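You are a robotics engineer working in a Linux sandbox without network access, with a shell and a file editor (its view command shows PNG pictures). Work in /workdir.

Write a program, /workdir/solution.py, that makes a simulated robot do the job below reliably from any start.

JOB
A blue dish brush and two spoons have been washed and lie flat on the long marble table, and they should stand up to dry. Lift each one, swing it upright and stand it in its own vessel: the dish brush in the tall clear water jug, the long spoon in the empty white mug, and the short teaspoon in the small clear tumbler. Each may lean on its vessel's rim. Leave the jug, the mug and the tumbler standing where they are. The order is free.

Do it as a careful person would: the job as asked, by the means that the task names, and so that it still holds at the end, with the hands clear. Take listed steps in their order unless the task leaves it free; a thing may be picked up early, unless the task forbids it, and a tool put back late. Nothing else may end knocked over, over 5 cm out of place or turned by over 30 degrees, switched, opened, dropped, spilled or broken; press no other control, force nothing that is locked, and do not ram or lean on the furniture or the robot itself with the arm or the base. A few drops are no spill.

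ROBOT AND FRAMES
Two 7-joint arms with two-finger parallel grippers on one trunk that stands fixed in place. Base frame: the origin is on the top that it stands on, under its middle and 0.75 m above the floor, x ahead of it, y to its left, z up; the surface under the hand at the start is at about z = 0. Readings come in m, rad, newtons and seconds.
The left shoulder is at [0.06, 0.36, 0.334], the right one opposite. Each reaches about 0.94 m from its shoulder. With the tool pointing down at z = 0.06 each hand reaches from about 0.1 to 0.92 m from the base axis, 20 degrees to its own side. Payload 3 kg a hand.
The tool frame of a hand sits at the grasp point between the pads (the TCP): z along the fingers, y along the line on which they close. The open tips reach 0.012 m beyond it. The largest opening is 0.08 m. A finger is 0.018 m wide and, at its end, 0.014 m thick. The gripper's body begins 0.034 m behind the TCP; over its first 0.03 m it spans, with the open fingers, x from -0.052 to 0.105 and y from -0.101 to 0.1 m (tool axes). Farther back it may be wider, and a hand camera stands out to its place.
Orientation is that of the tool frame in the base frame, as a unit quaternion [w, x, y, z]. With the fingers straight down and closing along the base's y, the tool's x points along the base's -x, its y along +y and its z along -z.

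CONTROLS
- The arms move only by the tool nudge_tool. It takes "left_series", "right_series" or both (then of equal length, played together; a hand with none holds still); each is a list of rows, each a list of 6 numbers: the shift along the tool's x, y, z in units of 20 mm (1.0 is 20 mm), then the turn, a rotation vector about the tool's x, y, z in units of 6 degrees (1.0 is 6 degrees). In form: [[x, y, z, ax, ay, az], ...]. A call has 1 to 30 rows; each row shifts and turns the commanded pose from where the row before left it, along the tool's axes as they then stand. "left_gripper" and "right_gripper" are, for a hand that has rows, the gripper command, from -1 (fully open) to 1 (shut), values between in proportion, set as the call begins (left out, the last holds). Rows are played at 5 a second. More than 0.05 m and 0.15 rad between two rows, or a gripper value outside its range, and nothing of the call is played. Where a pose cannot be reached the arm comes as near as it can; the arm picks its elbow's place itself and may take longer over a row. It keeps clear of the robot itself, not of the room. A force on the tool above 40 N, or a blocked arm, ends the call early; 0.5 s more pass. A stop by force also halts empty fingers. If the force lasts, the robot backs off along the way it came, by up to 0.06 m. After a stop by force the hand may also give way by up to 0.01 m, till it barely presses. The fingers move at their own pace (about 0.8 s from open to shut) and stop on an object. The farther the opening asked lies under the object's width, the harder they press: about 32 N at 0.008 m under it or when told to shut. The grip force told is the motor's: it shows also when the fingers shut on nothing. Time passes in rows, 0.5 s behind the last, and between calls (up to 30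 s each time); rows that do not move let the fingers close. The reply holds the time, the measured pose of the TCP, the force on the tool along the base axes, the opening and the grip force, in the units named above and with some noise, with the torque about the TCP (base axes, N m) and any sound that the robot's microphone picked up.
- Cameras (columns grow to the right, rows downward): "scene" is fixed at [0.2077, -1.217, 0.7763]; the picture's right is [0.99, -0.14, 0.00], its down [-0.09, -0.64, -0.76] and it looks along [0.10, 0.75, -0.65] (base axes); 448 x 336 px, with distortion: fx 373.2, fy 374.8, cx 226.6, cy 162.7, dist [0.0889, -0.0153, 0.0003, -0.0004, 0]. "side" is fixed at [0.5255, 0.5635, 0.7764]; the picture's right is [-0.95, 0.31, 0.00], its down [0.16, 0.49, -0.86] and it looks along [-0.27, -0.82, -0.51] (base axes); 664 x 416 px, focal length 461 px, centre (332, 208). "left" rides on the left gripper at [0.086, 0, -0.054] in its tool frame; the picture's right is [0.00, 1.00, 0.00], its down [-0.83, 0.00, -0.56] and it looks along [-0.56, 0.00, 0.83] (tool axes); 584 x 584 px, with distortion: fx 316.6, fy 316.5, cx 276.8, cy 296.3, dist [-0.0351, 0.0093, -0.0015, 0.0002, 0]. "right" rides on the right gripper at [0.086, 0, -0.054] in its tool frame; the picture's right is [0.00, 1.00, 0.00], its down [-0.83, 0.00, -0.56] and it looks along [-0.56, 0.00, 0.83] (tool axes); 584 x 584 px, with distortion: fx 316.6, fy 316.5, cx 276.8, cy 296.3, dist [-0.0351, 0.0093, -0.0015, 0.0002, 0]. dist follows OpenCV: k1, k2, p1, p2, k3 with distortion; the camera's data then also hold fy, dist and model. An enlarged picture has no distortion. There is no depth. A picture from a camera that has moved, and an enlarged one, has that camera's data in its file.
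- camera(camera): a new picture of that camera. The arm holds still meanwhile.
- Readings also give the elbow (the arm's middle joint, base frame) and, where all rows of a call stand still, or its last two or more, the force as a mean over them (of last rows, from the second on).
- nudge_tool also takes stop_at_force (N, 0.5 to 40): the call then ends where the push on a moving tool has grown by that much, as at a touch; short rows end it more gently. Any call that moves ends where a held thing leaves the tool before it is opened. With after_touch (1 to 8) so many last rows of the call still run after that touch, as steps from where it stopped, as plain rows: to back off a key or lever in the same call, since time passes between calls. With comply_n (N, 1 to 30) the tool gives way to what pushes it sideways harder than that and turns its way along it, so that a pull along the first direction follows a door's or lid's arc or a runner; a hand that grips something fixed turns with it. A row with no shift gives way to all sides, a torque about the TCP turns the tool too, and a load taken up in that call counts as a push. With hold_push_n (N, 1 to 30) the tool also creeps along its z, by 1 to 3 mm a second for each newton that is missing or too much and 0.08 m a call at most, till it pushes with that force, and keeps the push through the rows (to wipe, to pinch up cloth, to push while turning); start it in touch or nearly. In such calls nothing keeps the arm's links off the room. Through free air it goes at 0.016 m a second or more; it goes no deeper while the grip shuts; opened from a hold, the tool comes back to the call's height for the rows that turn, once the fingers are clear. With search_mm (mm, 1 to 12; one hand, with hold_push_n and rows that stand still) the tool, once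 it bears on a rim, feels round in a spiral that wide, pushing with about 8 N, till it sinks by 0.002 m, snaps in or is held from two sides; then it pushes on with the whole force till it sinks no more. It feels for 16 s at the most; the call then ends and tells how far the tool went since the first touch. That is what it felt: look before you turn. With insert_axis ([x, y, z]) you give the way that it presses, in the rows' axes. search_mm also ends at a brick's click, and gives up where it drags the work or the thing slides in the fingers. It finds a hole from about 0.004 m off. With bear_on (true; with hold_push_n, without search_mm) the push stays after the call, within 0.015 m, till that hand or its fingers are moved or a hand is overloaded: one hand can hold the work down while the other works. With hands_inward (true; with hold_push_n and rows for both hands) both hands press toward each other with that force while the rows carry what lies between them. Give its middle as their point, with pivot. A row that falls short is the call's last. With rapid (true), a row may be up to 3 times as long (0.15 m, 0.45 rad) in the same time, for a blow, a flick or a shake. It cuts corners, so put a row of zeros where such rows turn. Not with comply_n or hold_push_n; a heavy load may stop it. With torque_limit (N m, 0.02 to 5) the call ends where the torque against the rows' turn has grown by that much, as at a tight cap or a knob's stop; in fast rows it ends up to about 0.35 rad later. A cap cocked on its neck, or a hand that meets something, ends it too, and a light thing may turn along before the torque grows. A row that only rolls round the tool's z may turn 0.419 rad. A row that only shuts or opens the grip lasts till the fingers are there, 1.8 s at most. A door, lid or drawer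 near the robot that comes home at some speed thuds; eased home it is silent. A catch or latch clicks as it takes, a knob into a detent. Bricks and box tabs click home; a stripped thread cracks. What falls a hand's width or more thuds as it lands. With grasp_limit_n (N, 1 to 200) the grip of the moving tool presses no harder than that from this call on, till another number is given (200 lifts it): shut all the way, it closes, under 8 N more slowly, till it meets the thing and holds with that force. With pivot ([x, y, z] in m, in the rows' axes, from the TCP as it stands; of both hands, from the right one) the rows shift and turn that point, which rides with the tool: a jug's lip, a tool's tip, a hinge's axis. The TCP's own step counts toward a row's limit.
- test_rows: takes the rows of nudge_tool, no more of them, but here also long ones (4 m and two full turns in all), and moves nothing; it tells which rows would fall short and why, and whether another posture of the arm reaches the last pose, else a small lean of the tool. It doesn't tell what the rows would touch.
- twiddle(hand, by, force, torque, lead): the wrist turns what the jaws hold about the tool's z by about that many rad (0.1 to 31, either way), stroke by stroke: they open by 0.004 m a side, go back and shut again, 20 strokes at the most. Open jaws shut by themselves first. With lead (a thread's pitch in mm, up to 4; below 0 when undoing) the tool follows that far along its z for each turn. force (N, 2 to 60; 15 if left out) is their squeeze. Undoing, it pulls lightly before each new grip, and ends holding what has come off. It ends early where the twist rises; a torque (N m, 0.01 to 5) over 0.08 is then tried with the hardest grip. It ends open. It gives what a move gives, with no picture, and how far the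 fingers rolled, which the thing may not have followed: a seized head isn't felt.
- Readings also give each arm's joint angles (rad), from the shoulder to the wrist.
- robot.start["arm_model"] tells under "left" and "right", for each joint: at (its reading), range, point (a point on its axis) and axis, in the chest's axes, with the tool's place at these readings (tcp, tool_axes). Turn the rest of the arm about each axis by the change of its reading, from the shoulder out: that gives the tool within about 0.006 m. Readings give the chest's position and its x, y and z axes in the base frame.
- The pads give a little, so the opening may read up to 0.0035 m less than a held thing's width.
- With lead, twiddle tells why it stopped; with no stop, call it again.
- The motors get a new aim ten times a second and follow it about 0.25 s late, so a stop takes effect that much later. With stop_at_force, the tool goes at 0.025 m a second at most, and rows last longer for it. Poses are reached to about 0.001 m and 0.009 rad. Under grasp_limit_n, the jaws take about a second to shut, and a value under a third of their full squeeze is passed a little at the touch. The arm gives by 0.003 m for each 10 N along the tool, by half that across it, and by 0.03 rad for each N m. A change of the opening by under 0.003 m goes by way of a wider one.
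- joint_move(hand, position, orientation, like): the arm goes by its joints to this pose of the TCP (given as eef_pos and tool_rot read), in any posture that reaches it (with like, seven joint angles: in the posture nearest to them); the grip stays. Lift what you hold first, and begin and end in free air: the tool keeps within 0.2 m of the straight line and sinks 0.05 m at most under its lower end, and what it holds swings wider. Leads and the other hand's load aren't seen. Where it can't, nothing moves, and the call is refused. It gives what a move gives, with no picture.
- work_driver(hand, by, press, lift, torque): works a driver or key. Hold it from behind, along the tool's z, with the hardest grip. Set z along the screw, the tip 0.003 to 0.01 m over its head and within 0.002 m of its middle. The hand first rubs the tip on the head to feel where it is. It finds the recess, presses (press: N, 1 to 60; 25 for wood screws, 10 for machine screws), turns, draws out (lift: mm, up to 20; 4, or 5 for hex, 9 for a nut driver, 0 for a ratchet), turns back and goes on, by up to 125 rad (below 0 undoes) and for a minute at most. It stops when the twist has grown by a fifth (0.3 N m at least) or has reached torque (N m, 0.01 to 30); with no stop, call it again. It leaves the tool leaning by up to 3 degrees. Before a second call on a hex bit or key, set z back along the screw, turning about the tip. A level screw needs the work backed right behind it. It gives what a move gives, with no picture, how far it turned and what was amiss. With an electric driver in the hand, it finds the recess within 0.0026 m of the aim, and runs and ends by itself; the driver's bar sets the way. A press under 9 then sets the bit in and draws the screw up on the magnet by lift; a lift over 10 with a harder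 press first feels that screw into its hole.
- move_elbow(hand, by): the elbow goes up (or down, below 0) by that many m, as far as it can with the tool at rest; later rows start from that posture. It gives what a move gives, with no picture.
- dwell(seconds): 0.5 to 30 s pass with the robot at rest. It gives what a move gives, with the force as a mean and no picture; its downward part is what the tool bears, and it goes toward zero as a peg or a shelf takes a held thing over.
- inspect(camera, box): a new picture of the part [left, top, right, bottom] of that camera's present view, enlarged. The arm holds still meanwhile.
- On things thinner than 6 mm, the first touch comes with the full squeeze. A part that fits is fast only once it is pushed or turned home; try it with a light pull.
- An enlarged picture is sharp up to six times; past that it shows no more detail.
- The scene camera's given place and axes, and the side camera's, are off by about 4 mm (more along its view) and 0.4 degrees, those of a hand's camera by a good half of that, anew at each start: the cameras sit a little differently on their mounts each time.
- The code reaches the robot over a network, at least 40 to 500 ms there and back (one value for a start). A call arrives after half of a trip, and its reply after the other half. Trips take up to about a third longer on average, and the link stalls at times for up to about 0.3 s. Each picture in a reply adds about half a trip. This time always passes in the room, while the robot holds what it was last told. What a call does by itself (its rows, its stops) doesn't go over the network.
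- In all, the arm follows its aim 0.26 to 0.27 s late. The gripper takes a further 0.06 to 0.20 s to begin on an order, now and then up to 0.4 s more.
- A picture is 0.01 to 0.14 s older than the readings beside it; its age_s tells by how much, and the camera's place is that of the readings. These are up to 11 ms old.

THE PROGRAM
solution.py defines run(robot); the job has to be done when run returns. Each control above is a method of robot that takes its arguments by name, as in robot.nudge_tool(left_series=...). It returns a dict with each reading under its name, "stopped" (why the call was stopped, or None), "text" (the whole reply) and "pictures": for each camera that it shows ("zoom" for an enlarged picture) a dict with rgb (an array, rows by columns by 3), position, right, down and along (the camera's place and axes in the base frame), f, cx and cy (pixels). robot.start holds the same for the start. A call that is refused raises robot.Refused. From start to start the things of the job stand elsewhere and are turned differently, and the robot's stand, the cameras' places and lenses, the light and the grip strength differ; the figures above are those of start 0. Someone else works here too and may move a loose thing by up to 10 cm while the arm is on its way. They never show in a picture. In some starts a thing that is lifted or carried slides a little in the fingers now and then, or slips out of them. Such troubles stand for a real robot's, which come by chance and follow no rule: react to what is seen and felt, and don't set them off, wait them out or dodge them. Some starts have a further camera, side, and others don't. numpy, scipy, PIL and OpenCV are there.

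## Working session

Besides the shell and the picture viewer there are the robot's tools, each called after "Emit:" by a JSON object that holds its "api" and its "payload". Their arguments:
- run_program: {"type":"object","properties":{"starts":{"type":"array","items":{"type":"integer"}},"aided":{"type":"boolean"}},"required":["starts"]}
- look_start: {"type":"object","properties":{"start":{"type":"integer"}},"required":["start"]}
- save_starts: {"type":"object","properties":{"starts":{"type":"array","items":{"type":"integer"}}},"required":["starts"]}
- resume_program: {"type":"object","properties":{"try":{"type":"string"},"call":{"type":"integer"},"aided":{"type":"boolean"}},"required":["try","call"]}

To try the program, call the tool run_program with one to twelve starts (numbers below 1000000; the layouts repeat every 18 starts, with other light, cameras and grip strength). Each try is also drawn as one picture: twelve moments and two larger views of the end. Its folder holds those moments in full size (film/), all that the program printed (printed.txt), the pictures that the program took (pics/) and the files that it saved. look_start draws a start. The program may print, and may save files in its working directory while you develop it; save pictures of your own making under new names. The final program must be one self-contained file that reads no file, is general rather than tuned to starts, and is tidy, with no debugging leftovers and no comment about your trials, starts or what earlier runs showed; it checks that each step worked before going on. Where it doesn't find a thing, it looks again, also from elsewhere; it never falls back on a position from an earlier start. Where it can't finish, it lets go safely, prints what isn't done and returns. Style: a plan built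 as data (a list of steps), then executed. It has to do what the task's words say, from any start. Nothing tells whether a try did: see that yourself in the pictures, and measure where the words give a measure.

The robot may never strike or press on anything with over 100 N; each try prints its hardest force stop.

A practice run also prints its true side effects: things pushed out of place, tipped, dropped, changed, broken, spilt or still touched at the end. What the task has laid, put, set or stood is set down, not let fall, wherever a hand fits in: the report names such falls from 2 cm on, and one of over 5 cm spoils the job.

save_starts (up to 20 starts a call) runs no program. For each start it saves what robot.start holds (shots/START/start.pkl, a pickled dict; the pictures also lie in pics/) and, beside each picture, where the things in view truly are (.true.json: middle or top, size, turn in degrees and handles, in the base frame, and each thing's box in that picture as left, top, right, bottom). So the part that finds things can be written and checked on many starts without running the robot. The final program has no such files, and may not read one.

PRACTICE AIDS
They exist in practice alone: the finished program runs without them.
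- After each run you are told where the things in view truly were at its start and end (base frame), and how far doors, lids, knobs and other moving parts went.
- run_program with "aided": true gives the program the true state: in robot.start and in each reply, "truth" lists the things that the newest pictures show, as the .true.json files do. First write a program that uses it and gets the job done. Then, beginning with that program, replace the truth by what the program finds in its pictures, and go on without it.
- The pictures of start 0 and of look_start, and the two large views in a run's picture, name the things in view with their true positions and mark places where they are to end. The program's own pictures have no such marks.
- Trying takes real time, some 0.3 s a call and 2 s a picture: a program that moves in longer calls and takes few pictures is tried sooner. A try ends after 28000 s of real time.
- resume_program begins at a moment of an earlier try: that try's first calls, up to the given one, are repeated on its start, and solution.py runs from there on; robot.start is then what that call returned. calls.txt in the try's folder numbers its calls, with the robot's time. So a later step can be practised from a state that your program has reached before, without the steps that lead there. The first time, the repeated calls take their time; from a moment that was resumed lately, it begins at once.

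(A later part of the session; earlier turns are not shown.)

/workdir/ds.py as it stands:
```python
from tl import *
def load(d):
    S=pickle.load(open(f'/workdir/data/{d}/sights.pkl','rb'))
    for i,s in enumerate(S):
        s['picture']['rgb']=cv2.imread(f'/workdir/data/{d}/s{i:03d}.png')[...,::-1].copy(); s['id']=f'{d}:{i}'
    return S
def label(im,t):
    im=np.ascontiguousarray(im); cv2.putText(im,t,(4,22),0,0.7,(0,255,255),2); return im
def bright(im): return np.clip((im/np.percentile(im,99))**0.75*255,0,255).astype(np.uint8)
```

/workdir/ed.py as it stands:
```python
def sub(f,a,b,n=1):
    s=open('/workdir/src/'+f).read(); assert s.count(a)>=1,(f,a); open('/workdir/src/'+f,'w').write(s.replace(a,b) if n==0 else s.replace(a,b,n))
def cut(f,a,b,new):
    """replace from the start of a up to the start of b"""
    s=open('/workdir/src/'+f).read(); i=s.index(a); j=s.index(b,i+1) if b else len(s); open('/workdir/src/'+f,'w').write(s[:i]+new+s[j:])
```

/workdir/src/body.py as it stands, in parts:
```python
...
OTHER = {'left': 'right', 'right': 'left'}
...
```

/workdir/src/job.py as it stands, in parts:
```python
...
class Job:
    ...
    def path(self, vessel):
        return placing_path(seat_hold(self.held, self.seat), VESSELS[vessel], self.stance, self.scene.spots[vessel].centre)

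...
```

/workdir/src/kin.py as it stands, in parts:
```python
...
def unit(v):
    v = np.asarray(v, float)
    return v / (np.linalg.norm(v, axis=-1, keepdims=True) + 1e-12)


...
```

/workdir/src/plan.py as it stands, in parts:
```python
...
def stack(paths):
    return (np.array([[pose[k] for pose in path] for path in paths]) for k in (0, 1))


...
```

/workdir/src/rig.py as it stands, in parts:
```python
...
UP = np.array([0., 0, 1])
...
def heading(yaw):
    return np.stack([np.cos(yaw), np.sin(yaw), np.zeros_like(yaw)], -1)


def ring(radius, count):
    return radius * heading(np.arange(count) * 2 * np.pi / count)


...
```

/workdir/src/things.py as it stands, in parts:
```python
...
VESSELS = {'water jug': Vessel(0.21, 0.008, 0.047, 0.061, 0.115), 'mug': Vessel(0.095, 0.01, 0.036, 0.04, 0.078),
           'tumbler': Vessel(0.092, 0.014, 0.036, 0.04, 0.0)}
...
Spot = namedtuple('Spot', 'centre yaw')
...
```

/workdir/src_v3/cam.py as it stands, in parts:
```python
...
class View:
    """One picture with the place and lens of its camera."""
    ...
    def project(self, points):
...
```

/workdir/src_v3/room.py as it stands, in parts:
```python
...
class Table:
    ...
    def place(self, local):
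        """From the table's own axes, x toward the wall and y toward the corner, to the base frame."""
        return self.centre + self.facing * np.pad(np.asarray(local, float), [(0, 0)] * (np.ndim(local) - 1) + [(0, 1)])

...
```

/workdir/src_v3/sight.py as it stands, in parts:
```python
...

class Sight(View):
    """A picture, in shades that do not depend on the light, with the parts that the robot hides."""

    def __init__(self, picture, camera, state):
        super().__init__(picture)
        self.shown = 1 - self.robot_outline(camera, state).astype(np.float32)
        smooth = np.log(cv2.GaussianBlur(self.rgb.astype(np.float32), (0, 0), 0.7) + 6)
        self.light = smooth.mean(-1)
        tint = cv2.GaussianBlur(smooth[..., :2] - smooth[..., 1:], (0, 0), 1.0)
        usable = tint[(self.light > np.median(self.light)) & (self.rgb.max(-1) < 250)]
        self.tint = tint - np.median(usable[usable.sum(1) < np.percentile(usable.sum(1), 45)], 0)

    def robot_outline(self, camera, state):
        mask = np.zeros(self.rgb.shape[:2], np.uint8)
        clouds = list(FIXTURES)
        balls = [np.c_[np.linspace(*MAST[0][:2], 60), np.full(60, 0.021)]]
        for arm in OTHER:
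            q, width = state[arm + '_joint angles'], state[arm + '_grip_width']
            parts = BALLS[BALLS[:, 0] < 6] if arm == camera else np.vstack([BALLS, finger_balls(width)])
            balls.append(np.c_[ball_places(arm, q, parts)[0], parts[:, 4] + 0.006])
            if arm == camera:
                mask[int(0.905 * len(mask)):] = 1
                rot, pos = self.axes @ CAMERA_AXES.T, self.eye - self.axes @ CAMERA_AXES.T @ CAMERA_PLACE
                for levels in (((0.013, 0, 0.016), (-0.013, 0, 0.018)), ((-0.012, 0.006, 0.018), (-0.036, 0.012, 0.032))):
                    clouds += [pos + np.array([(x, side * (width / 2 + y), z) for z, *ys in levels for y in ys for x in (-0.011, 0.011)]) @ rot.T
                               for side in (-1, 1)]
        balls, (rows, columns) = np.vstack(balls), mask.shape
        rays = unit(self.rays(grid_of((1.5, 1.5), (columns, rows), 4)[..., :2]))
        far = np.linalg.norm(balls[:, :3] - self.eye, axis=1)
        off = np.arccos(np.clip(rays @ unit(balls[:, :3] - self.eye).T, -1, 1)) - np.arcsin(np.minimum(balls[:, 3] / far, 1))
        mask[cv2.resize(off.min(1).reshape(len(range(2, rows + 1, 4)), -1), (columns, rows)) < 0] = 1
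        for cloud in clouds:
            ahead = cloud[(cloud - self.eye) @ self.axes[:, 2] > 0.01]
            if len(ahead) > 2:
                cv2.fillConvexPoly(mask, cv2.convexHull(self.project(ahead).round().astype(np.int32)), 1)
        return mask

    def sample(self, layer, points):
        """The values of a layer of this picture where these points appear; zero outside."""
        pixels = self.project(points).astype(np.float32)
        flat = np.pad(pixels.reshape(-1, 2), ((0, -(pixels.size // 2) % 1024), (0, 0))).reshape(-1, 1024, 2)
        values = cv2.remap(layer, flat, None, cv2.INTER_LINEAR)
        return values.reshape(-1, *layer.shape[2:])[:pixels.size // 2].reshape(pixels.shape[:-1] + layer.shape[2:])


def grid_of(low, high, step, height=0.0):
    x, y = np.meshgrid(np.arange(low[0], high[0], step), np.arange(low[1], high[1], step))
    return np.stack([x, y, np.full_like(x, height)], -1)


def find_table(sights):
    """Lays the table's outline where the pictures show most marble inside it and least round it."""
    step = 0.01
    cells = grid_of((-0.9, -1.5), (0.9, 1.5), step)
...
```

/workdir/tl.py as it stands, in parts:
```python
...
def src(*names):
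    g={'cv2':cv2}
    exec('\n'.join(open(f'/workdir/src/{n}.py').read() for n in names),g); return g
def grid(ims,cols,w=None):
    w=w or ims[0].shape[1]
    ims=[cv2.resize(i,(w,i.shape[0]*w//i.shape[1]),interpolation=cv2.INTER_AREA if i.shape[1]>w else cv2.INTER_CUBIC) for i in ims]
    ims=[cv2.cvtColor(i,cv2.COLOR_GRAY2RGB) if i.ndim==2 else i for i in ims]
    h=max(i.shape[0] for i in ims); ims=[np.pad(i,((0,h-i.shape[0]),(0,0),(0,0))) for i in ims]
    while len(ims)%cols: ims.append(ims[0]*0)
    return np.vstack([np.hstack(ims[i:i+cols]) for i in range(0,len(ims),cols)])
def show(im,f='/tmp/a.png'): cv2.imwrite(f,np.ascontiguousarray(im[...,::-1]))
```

View /tmp/a.png

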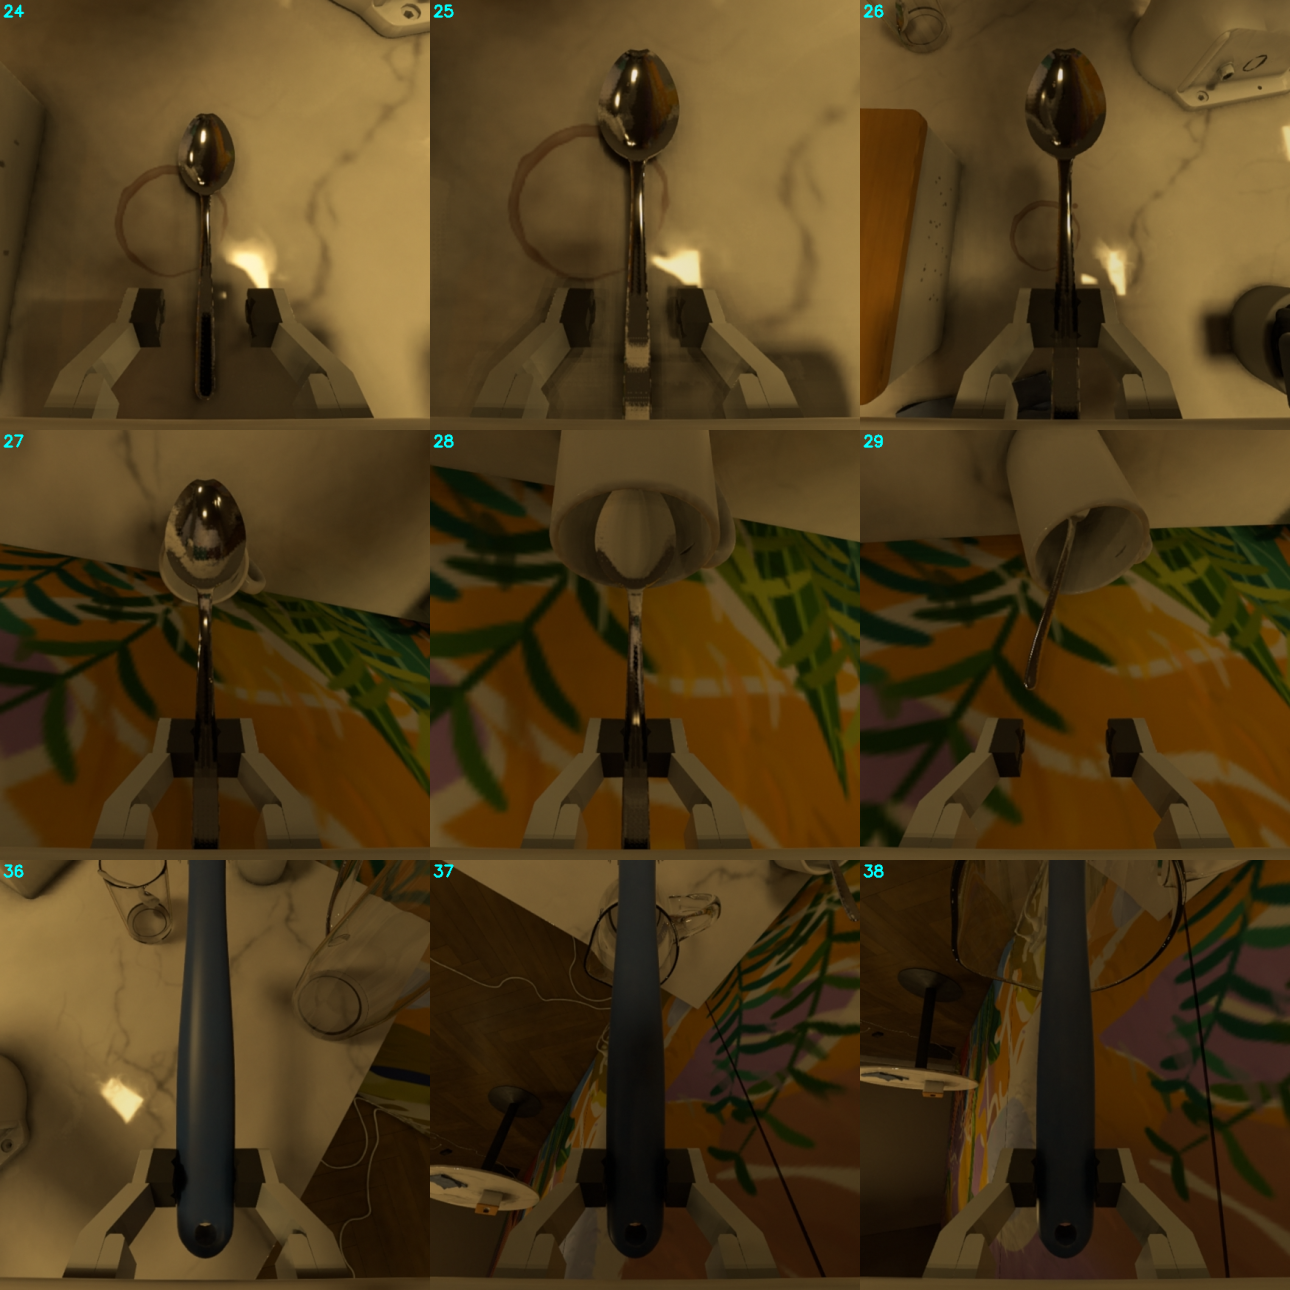

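```bash
cd /workdir; cat > p0.py <<'E'
import sys,time
from ds import *
globals().update(src('kin','cam','body','rig','things','plan','room','sight'))
def sights_of(S,why='survey'): return [Sight(s['picture'],s['camera'],s['state']) for s in S if why in s['why'] and 'look' in s['why']]
E
cat > p1.py <<'E'
from p0 import *
ims=[]
for d in sys.argv[1:]:
    S=load(d); V=sights_of(S); T=find_table(V+[Sight(s['picture'],s['camera'],s['state']) for s in S[:3]])
    for z in (0.008,0.094,0.21):
        cells=T.place(grid_of((-0.42,-0.74),(0.42,0.3),0.002)[...,:2]); cells[...,2]=z
        F=0;W=0.05
        for v in V:
            L=cv2.GaussianBlur(v.sample(v.light,cells),(0,0),0.6); w=cv2.erode(v.sample(v.shown,cells),np.ones((5,5)))*((v.eye[2]-z)/np.linalg.norm(cells-v.eye,axis=-1))**2
            g=cv2.Sobel(L,-1,1,0)/8+1j*cv2.Sobel(L,-1,0,1)/8
            t=g*g; t=cv2.GaussianBlur(t.real,(0,0),1)+1j*cv2.GaussianBlur(t.imag,(0,0),1)
            f=t/(cv2.GaussianBlur(abs(g)**2,(0,0),1)+0.02**2)
            F=F+w*f; W=W+w
        F=F/W
        im=cv2.cvtColor(np.dstack([(np.angle(F)%(2*np.pi))/(2*np.pi)*180,np.full(F.shape,160),np.clip(abs(F)*300,0,255)]).astype(np.uint8),cv2.COLOR_HSV2RGB)
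        ims.append(label(im,d+' %.2f'%z))
show(grid(ims,3,420))
E
python3 p1.py 028_54 028_39
```

```text
(no output)
```

View /tmp/a.png

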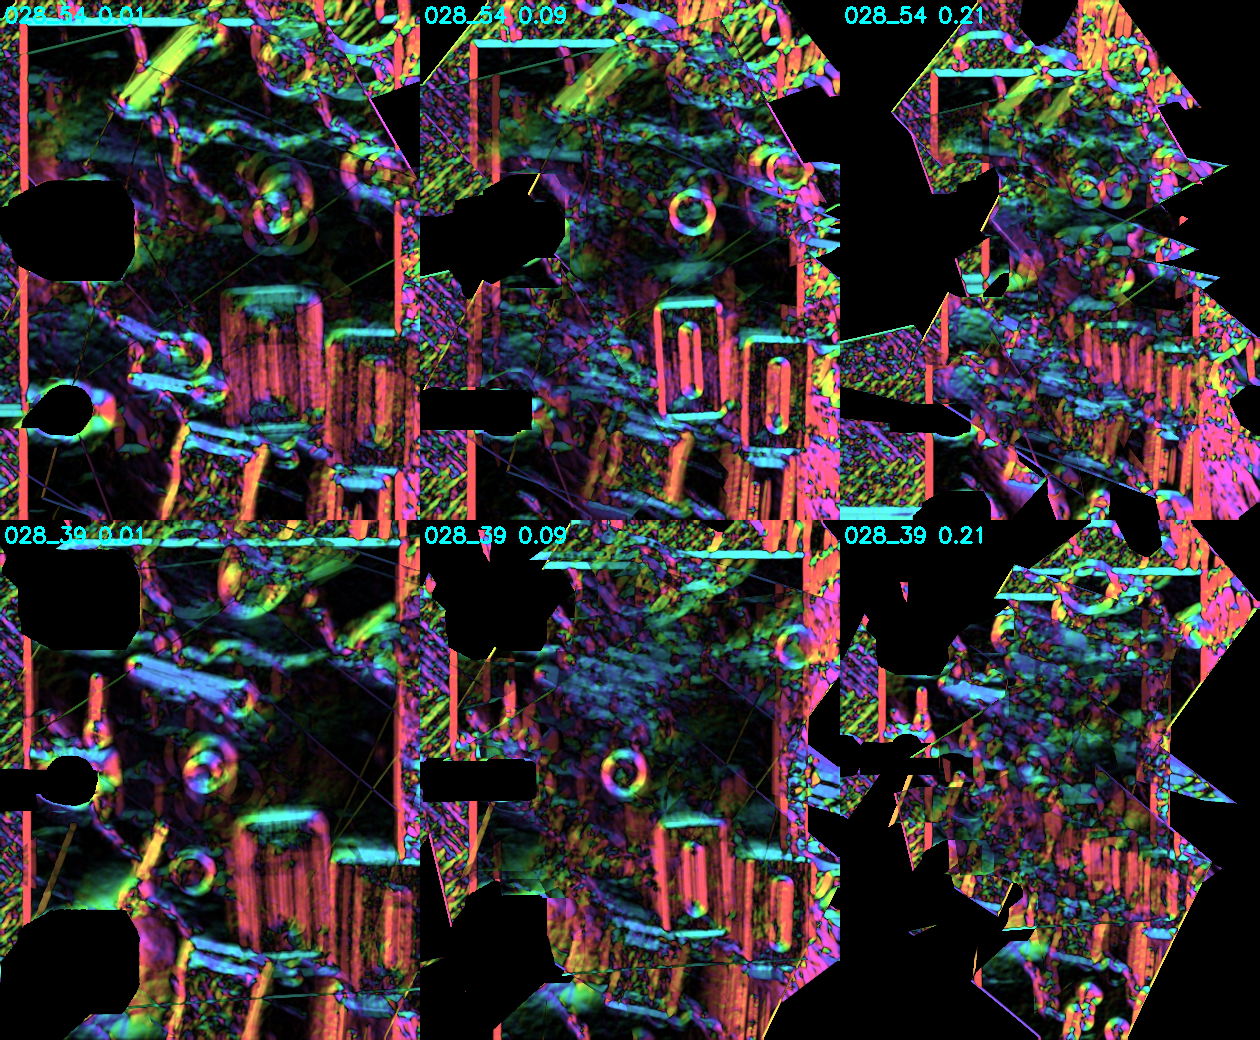

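```bash
cd /workdir; cat >> p0.py <<'E'
ALL=sorted(os.listdir('/workdir/data'))
def tspot(t):
    a=np.radians(t['yaw']); return Spot(np.array(t['centre'])*[1,1,0]-heading(a)*{'water jug':0.025,'mug':0.017}.get(t['name'],0),a)
def crop(v,pts,pad=12,size=320,lines=(),gain=True):
    p=v.project(pts); c=(p.min(0)+p.max(0))/2; h=np.ptp(p,axis=0).max()/2+pad; k=size/(2*h)
    M=np.array([[k,0,size/2-k*c[0]],[0,k,size/2-k*c[1]]])
    im=cv2.warpAffine(bright(v.rgb) if gain else v.rgb,M,(size,size),flags=cv2.INTER_CUBIC)
    for col,l in lines:
        for q in v.project(np.reshape(l,(-1,3)))@M[:,:2].T+M[:,2]: cv2.circle(im,tuple(np.round(q*16).astype(int).tolist()),14,col,-1,cv2.LINE_AA,4)
    return im
E
cat > p2.py <<'E'
from p0 import *
name=sys.argv[1]; rng=np.random.default_rng(int(sys.argv[2])); found=[]
for d in ALL:
    if not os.path.exists(f'data/{d}/sights.pkl'): continue
    S=load(d); best=[]
    for s in S:
        if s['camera'] not in OTHER or name not in s['truth']: continue
        v=View(s['picture']); sp=tspot(s['truth'][name]); top=VESSELS[name].top
        pts=np.vstack([sp.centre+ring(0.06,12),sp.centre+ring(0.06,12)+top*UP]); p=v.project(pts)
        if (p>0).all() and (p[:,0]<584).all() and (p[:,1]<400).all() and ('survey' in s['why'] or 'take' in s['why']): best.append((np.linalg.norm(v.eye-sp.centre),s['id'],v,pts,sp))
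    if best: found.append(min(best,key=lambda b:b[0]))
ims=[]
for i in rng.permutation(len(found))[:12]:
    _,id,v,pts,sp=found[i]; top=VESSELS[name].top
    ims.append(label(crop(v,pts,lines=[((0,255,0),sp.centre+top*UP+ring(VESSELS[name].inner+0.003,12)),((255,0,0),sp.centre+top*UP+0.06*heading(sp.yaw))]),id))
show(grid(ims,4))
E
python3 p2.py mug 0; cp /tmp/a.png /tmp/b.png; python3 p2.py 'water jug' 0
```

```text
(no output)
```

View /tmp/b.png

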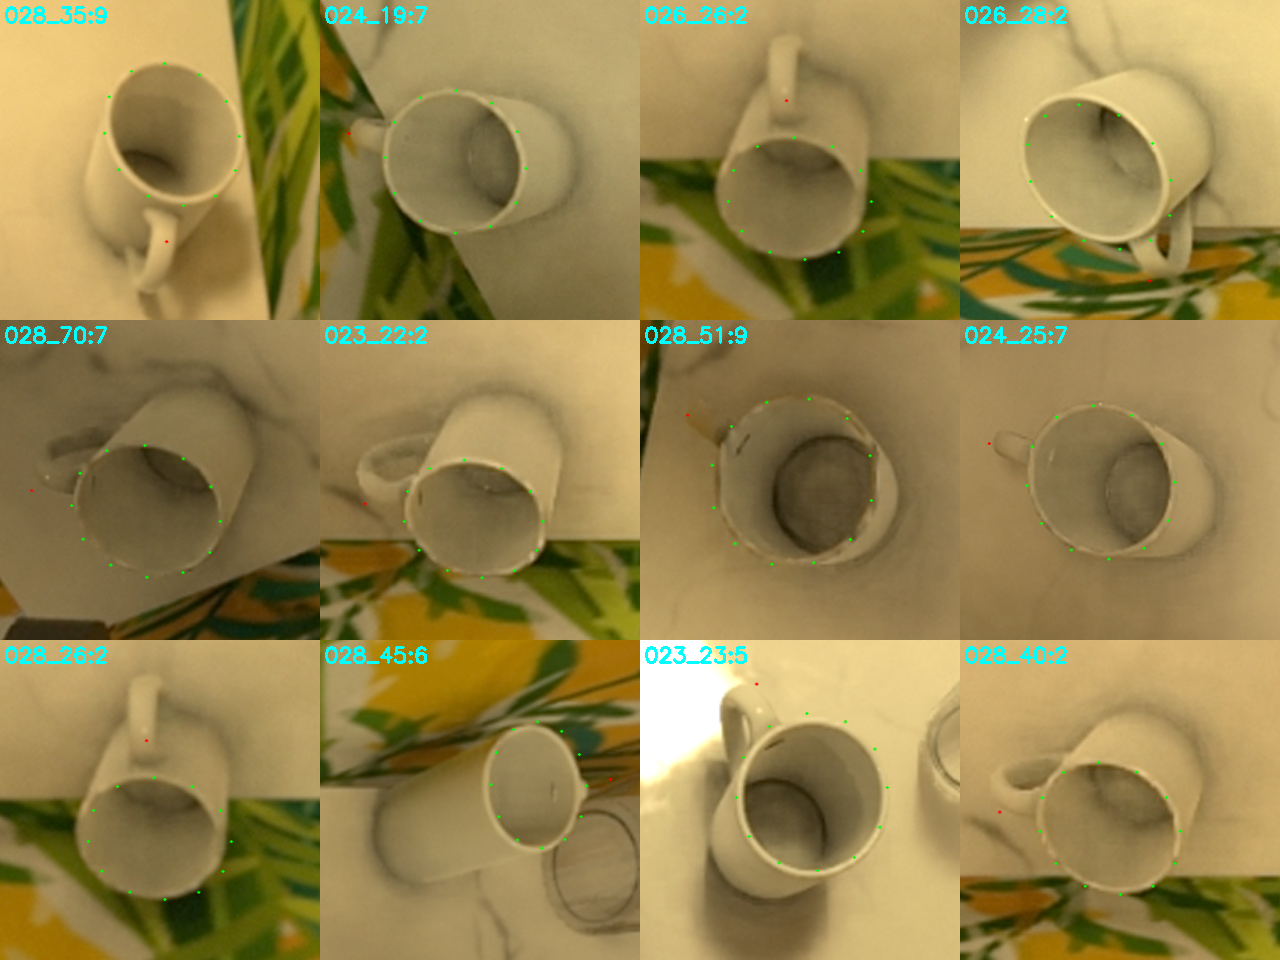

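View /tmp/a.png

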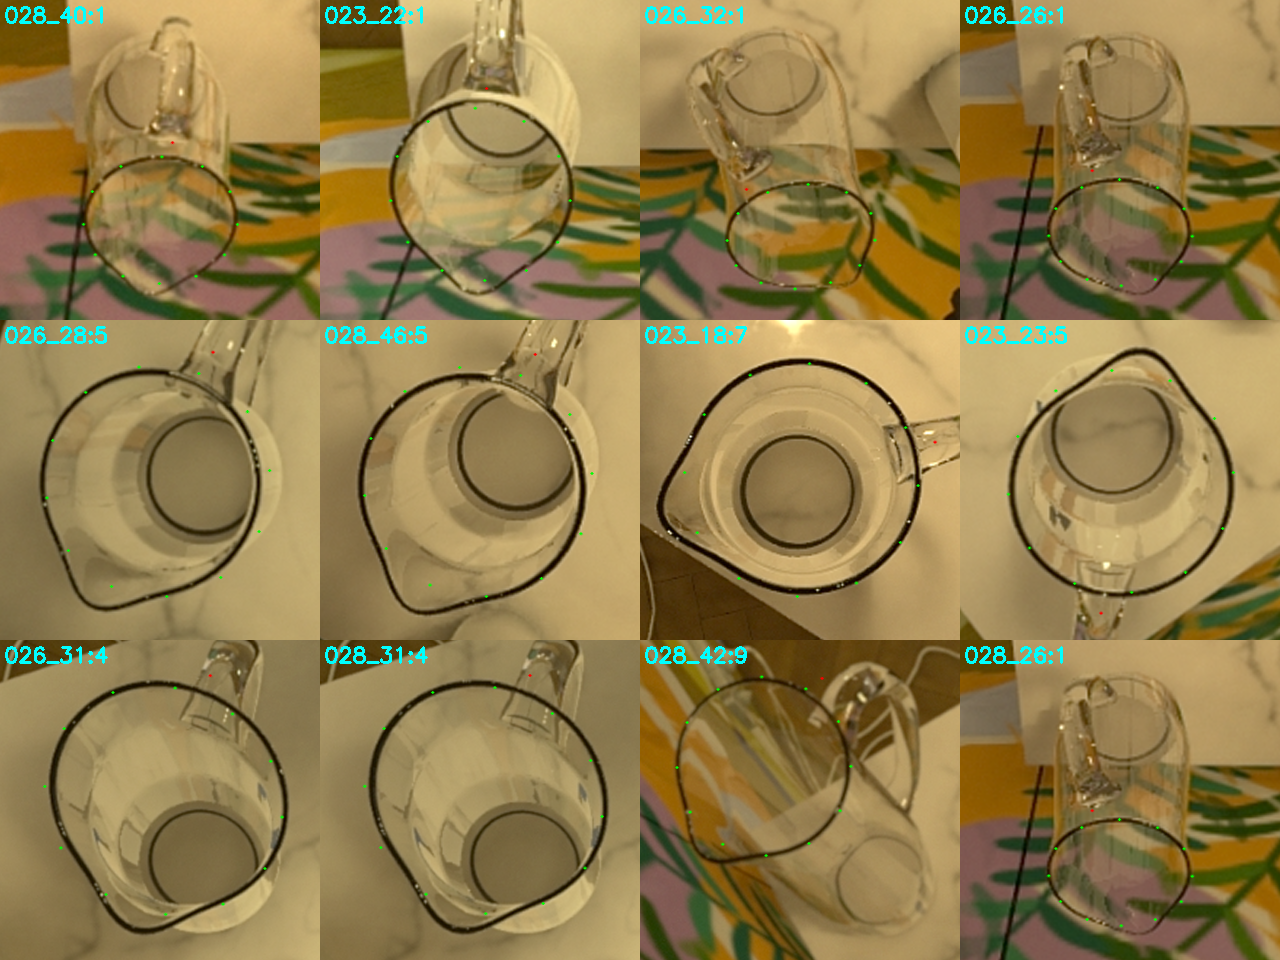

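```bash
cd /workdir; cp -r src src_v4; python3 - <<'E'
from ed import *
sub('sight',"""        self.tint = tint - np.median(usable[usable.sum(1) < np.percentile(usable.sum(1), 45)], 0)
""","""        self.tint = tint - np.median(usable[usable.sum(1) < np.percentile(usable.sum(1), 45)], 0)
        self.layers = {blur: edge_layers(cv2.GaussianBlur(smooth, (0, 0), 0.85 * blur - 0.5), blur) for blur in (1, 2)}
""")
sub('sight',"""class Sight(View):""",'''def edge_layers(colours, blur):
    """Lightness, blueness, and the way that edges run (as cosine and sine of twice their normal's angle, fading where they are faint)."""
    x, y = (cv2.Sobel(colours, -1, k, 1 - k, scale=blur / 8) for k in (1, 0))
    cos, sin, strength = (cv2.GaussianBlur(part.mean(-1), (0, 0), blur) for part in (x * x - y * y, 2 * x * y, x * x + y * y))
    return np.dstack([colours.mean(-1), colours[..., 2] - colours[..., 0], cos / (strength + 0.02 ** 2), sin / (strength + 0.02 ** 2)])


def lookup(layer, pixels):
    """The values of a picture's layer at these places; zero outside."""
    flat = np.pad(pixels.reshape(-1, 2).astype(np.float32), ((0, -(pixels.size // 2) % 1024), (0, 0))).reshape(-1, 1024, 2)
    values = cv2.remap(layer, flat, None, cv2.INTER_LINEAR)
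    return values.reshape(-1, *layer.shape[2:])[:pixels.size // 2].reshape(pixels.shape[:-1] + layer.shape[2:])


class Sight(View):''')
cut('sight','    def sample(self, layer, points):','def grid_of','''    def sample(self, layer, points):
        return lookup(layer, self.project(points))

    def cues(self, starts, ends):
        """For short pieces of edge, inside on their left: how they agree with each kind of edge in CUES, and whether they are in view."""
        first, second = self.project(starts), self.project(ends)
        middle, (x, y) = (first + second) / 2, np.moveaxis(unit(second - first), -1, 0)
        blur = 1 if np.median(np.linalg.norm(starts - self.eye, axis=-1)) > 0.2 else 2
        inner, on, outer = (lookup(self.layers[blur], middle + side * 2 * blur * np.stack([y, -x], -1)) for side in (1, 0, -1))
        aligned = on[..., 2] * (y * y - x * x) - on[..., 3] * 2 * x * y
        step, line = outer[..., 0] - inner[..., 0], np.minimum(inner[..., 0], outer[..., 0]) - on[..., 0]
        contrasts = np.tanh(np.stack([step / 0.1, step / 0.4, line / 0.15, (inner[..., 1] - outer[..., 1]) / 0.25], -1))
        return np.concatenate([aligned[..., None], contrasts], -1), lookup(self.shown, middle)


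''')
sub('sight',"""        mask = np.zeros(self.rgb.shape[:2], np.uint8)
""","""        mask = np.pad(np.zeros(np.subtract(self.rgb.shape[:2], 8), np.uint8), 4, constant_values=1)
""")
E
cat > p3.py <<'E'
from p0 import *
import pickle
R=np.arange(0.02,0.066,0.0005); out={}
acc={}
for d in ALL:
    if not d.startswith('028') and not d.startswith('023'): continue
    S=load(d)
    for s in S:
        if s['camera'] not in OTHER or not('survey' in s['why'] or 'search' in s['why']): continue
        v=Sight(s['picture'],s['camera'],s['state'])
        for name,ve in VESSELS.items():
            if name not in s['truth'] or s['truth'][name]['tilt']>3: continue
            sp=tspot(s['truth'][name])
            if np.linalg.norm(v.eye-sp.centre)>0.62 or v.sample(v.shown,sp.centre[None]+0.05*UP)[0]<0.5: continue
            Z=np.r_[np.arange(-0.004,0.026,0.001),np.arange(ve.top-0.014,ve.top+0.0059,0.001)]
            toward=np.arctan2(*(v.eye-sp.centre)[1::-1])
            a=toward+(np.arange(24)-5.5)*np.pi/12
            P=[sp.centre+R[None,:,None,None]*heading(a+k)+Z[:,None,None,None]*UP for k in (-0.05,0.05)]
            c,w=v.cues(*P)
            A=acc.setdefault(name,[0,0]); A[0]=A[0]+c*w[...,None]; A[1]=A[1]+w
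pickle.dump(acc,open('/tmp/acc.pkl','wb'))
E
time python3 p3.py; cat > p4.py <<'E'
from p0 import *
acc=pickle.load(open('/tmp/acc.pkl','rb')); R=np.arange(0.02,0.066,0.0005); ims=[]
for name,(c,w) in acc.items():
    ve=VESSELS[name]; Z=np.r_[np.arange(-0.004,0.026,0.001),np.arange(ve.top-0.014,ve.top+0.0059,0.001)]
    m=c.sum(2)/w.sum(2)[...,None]
    for k in (0,1,3):
        a=m[::-1,:,k]; im=np.dstack([np.clip(a,0,1),np.clip(abs(a),0,1)*0.6,np.clip(-a,0,1)])*255
        ims.append(label(cv2.resize(im.astype(np.uint8),None,fx=4,fy=6,interpolation=cv2.INTER_NEAREST),name+str(k)))
        for part in (slice(0,30),slice(30,None)):
          for sg in ((1,-1) if k==1 else (1,)):
            i,j=np.unravel_index((sg*m[part,:,k]).argmax(),m[part,:,k].shape); i+=part.start
            print(name,k,sg,'z %.3f r %.4f'%(Z[i],R[j]),'front',c[i,j,:12].sum(0)/w[i,j,:12].sum(),'back',c[i,j,12:].sum(0)/w[i,j,12:].sum())
show(grid(ims,3))
E
python3 p4.py
```

```text
Traceback (most recent call last):
  File "<stdin>", line 2, in <module>
  File "/workdir/ed.py", line 2, in sub
    s=open('/workdir/src/'+f).read(); assert s.count(a)>=1,(f,a); open('/workdir/src/'+f,'w').write(s.replace(a,b) if n==0 else s.replace(a,b,n))
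      ~~~~^^^^^^^^^^^^^^^^^^^
FileNotFoundError: [Errno 2] No such file or directory: '/workdir/src/sight'
Traceback (most recent call last):
  File "/workdir/p3.py", line 19, in <module>
    c,w=v.cues(*P)
        ^^^^^^
AttributeError: 'Sight' object has no attribute 'cues'

real	0m1.293s
user	0m1.390s
sys	0m0.236s
Traceback (most recent call last):
  File "/workdir/p4.py", line 2, in <module>
    acc=pickle.load(open('/tmp/acc.pkl','rb')); R=np.arange(0.02,0.066,0.0005); ims=[]
                    ~~~~^^^^^^^^^^^^^^^^^^^^^
FileNotFoundError: [Errno 2] No such file or directory: '/tmp/acc.pkl'
```

View /tmp/a.png

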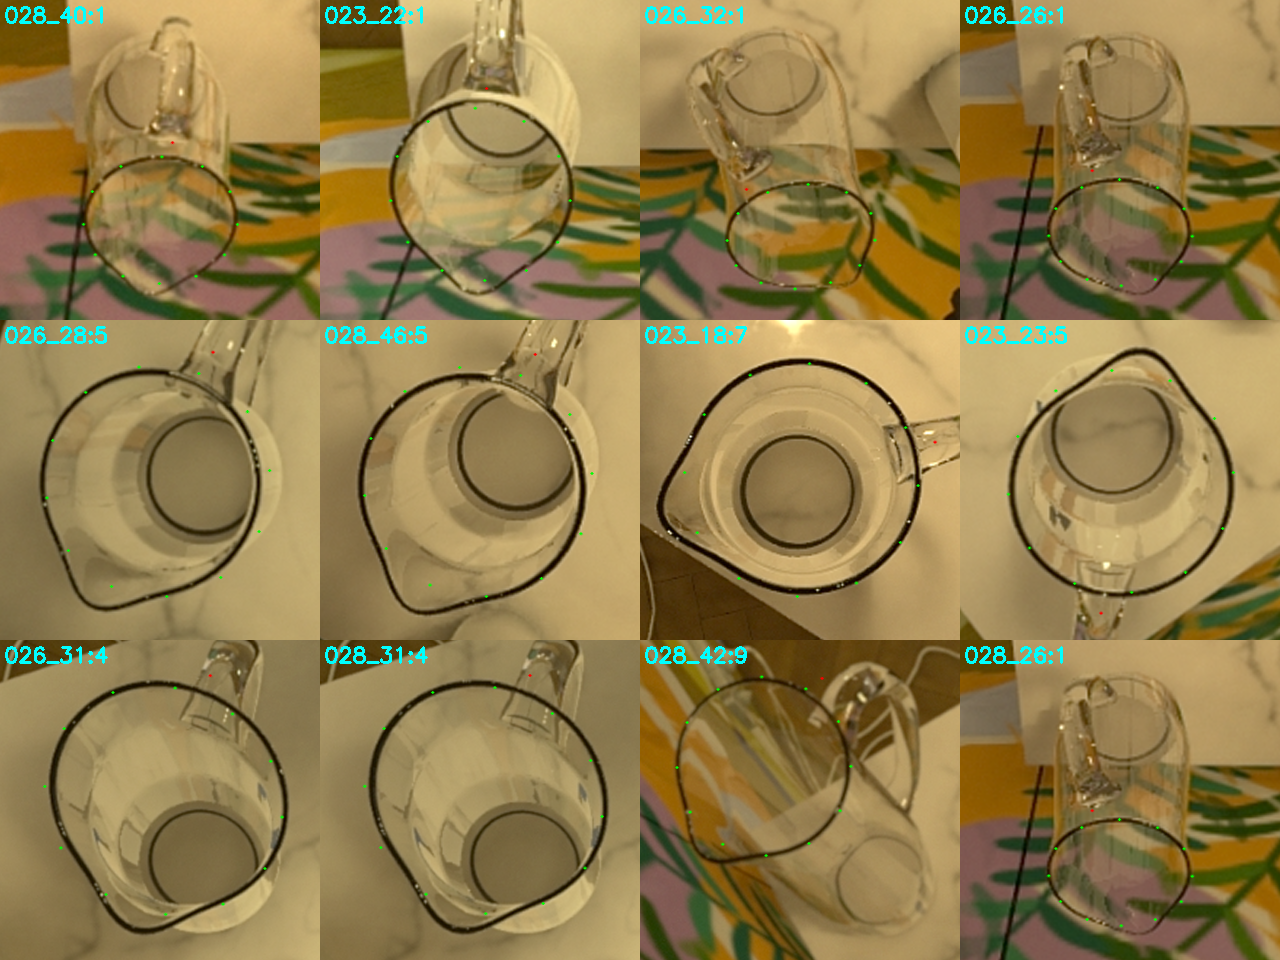

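```bash
cd /workdir; sed -i "s#'/workdir/src/'+f#'/workdir/src/'+f.removesuffix('.py')+'.py'#g" ed.py; cat ed.py; python3 - <<'E'
from ed import *
sub('sight',"""        self.tint = tint - np.median(usable[usable.sum(1) < np.percentile(usable.sum(1), 45)], 0)
""","""        self.tint = tint - np.median(usable[usable.sum(1) < np.percentile(usable.sum(1), 45)], 0)
        self.layers = {blur: edge_layers(cv2.GaussianBlur(smooth, (0, 0), 0.85 * blur - 0.5), blur) for blur in (1, 2)}
""")
sub('sight',"""class Sight(View):""",'''def edge_layers(colours, blur):
    """Lightness, blueness, and the way that edges run (as cosine and sine of twice their normal's angle, fading where they are faint)."""
    x, y = (cv2.Sobel(colours, -1, k, 1 - k, scale=blur / 8) for k in (1, 0))
    cos, sin, strength = (cv2.GaussianBlur(part.mean(-1), (0, 0), blur) for part in (x * x - y * y, 2 * x * y, x * x + y * y))
    return np.dstack([colours.mean(-1), colours[..., 2] - colours[..., 0], cos / (strength + 0.02 ** 2), sin / (strength + 0.02 ** 2)])


def lookup(layer, pixels):
    """The values of a picture's layer at these places; zero outside."""
    flat = np.pad(pixels.reshape(-1, 2).astype(np.float32), ((0, -(pixels.size // 2) % 1024), (0, 0))).reshape(-1, 1024, 2)
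    values = cv2.remap(layer, flat, None, cv2.INTER_LINEAR)
    return values.reshape(-1, *layer.shape[2:])[:pixels.size // 2].reshape(pixels.shape[:-1] + layer.shape[2:])


class Sight(View):''')
cut('sight','    def sample(self, layer, points):','def grid_of','''    def sample(self, layer, points):
        return lookup(layer, self.project(points))

    def cues(self, starts, ends):
        """For short pieces of edge, inside on their left: how they agree with each kind of edge in CUES, and whether they are in view."""
        first, second = self.project(starts), self.project(ends)
        middle, (x, y) = (first + second) / 2, np.moveaxis(unit(second - first), -1, 0)
        blur = 1 if np.median(np.linalg.norm(starts - self.eye, axis=-1)) > 0.2 else 2
        inner, on, outer = (lookup(self.layers[blur], middle + side * 2 * blur * np.stack([y, -x], -1)) for side in (1, 0, -1))
        aligned = on[..., 2] * (y * y - x * x) - on[..., 3] * 2 * x * y
        step, line = outer[..., 0] - inner[..., 0], np.minimum(inner[..., 0], outer[..., 0]) - on[..., 0]
        contrasts = np.tanh(np.stack([step / 0.1, step / 0.4, line / 0.15, (inner[..., 1] - outer[..., 1]) / 0.25], -1))
        return np.concatenate([aligned[..., None], contrasts], -1), lookup(self.shown, middle)


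''')
sub('sight',"""        mask = np.zeros(self.rgb.shape[:2], np.uint8)
""","""        mask = np.pad(np.zeros(np.subtract(self.rgb.shape[:2], 8), np.uint8), 4, constant_values=1)
""")
E
time python3 p3.py; python3 p4.py
```

```text
def sub(f,a,b,n=1):
    s=open('/workdir/src/'+f.removesuffix('.py')+'.py').read(); assert s.count(a)>=1,(f,a); open('/workdir/src/'+f.removesuffix('.py')+'.py','w').write(s.replace(a,b) if n==0 else s.replace(a,b,n))
def cut(f,a,b,new):
    """replace from the start of a up to the start of b"""
    s=open('/workdir/src/'+f.removesuffix('.py')+'.py').read(); i=s.index(a); j=s.index(b,i+1) if b else len(s); open('/workdir/src/'+f.removesuffix('.py')+'.py','w').write(s[:i]+new+s[j:])
water jug 0 1 z -0.002 r 0.0460 front [ 0.586  0.483  0.275 -0.311 -0.132] back [ 0.753  0.24   0.163 -0.139 -0.096]
water jug 0 1 z 0.209 r 0.0490 front [ 0.811  0.034  0.043 -0.406 -0.048] back [ 0.691 -0.254 -0.215 -0.313  0.132]
water jug 1 1 z 0.000 r 0.0480 front [ 0.574  0.483  0.272 -0.432 -0.1  ] back [ 0.69   0.625  0.402 -0.453 -0.208]
water jug 1 -1 z 0.000 r 0.0405 front [ 0.451 -0.256 -0.148 -0.359  0.094] back [ 0.653 -0.644 -0.42  -0.41   0.261]
water jug 1 1 z 0.209 r 0.0515 front [ 0.706  0.426  0.337 -0.395 -0.05 ] back [ 0.656  0.304  0.242 -0.398 -0.018]
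water jug 1 -1 z 0.210 r 0.0465 front [ 0.639 -0.387 -0.342 -0.423  0.103] back [ 0.605 -0.508 -0.419 -0.408  0.143]
water jug 3 1 z -0.001 r 0.0440 front [ 0.576  0.185  0.106 -0.121 -0.025] back [ 0.749 -0.192 -0.13  -0.088  0.107]
water jug 3 1 z 0.203 r 0.0200 front [-0.052 -0.001  0.003 -0.159 -0.006] back [ 0.11  -0.094 -0.05  -0.204  0.087]
tumbler 0 1 z 0.004 r 0.0265 front [ 0.676  0.107  0.06  -0.092 -0.005] back [ 0.691  0.13   0.069 -0.076 -0.046]
tumbler 0 1 z 0.091 r 0.0390 front [ 0.849  0.106  0.094 -0.109 -0.032] back [ 0.926  0.12   0.108 -0.163 -0.081]
tumbler 1 1 z 0.003 r 0.0295 front [ 0.666  0.563  0.342 -0.448 -0.159] back [ 0.64   0.546  0.378 -0.464 -0.227]
tumbler 1 -1 z 0.003 r 0.0230 front [ 0.596 -0.375 -0.221 -0.424  0.136] back [ 0.578 -0.626 -0.43  -0.527  0.269]
tumbler 1 1 z 0.091 r 0.0420 front [ 0.723  0.671  0.501 -0.564 -0.241] back [ 0.809  0.65   0.474 -0.485 -0.218]
tumbler 1 -1 z 0.091 r 0.0360 front [ 0.711 -0.511 -0.39  -0.476  0.194] back [ 0.828 -0.688 -0.537 -0.458  0.296]
tumbler 3 1 z 0.002 r 0.0260 front [ 0.679  0.069  0.038 -0.063  0.008] back [ 0.68  -0.191 -0.145 -0.027  0.1  ]
tumbler 3 1 z 0.089 r 0.0385 front [ 0.839  0.088  0.08  -0.082 -0.024] back [ 0.897 -0.251 -0.192 -0.107  0.111]
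mug 0 1 z 0.008 r 0.0385 front [ 0.56  -0.412 -0.238 -0.338  0.114] back [ 0.243  0.119  0.046 -0.406  0.018]
mug 0 1 z 0.095 r 0.0370 front [ 0.83   0.531  0.429 -0.648 -0.157] back [ 0.753 -0.033 -0.121 -0.641  0.214]
mug 1 1 z 0.014 r 0.0495 front [ 0.398  0.598  0.248 -0.369 -0.016] back [ 0.045  0.246  0.063 -0.251  0.01 ]
mug 1 -1 z 0.001 r 0.0295 front [ 0.402 -0.543 -0.205 -0.374  0.023] back [ 0.063 -0.213 -0.116 -0.26   0.05 ]
mug 1 1 z 0.092 r 0.0340 front [ 0.763  0.704  0.507 -0.477 -0.114] back [ 0.508  0.567  0.237 -0.219 -0.022]
mug 1 -1 z 0.093 r 0.0420 front [ 0.465 -0.356 -0.206 -0.271  0.111] back [ 0.573 -0.334 -0.305 -0.354  0.236]
mug 3 1 z -0.004 r 0.0655 front [ 0.04   0.229  0.064 -0.117  0.006] back [ 0.015  0.218  0.048 -0.204  0.004]
mug 3 1 z 0.100 r 0.0220 front [-0.048 -0.088 -0.025 -0.168  0.011] back [ 0.12   0.29   0.091 -0.136  0.002]
real	0m53.654s
user	1m12.406s
sys	0m4.175s
```

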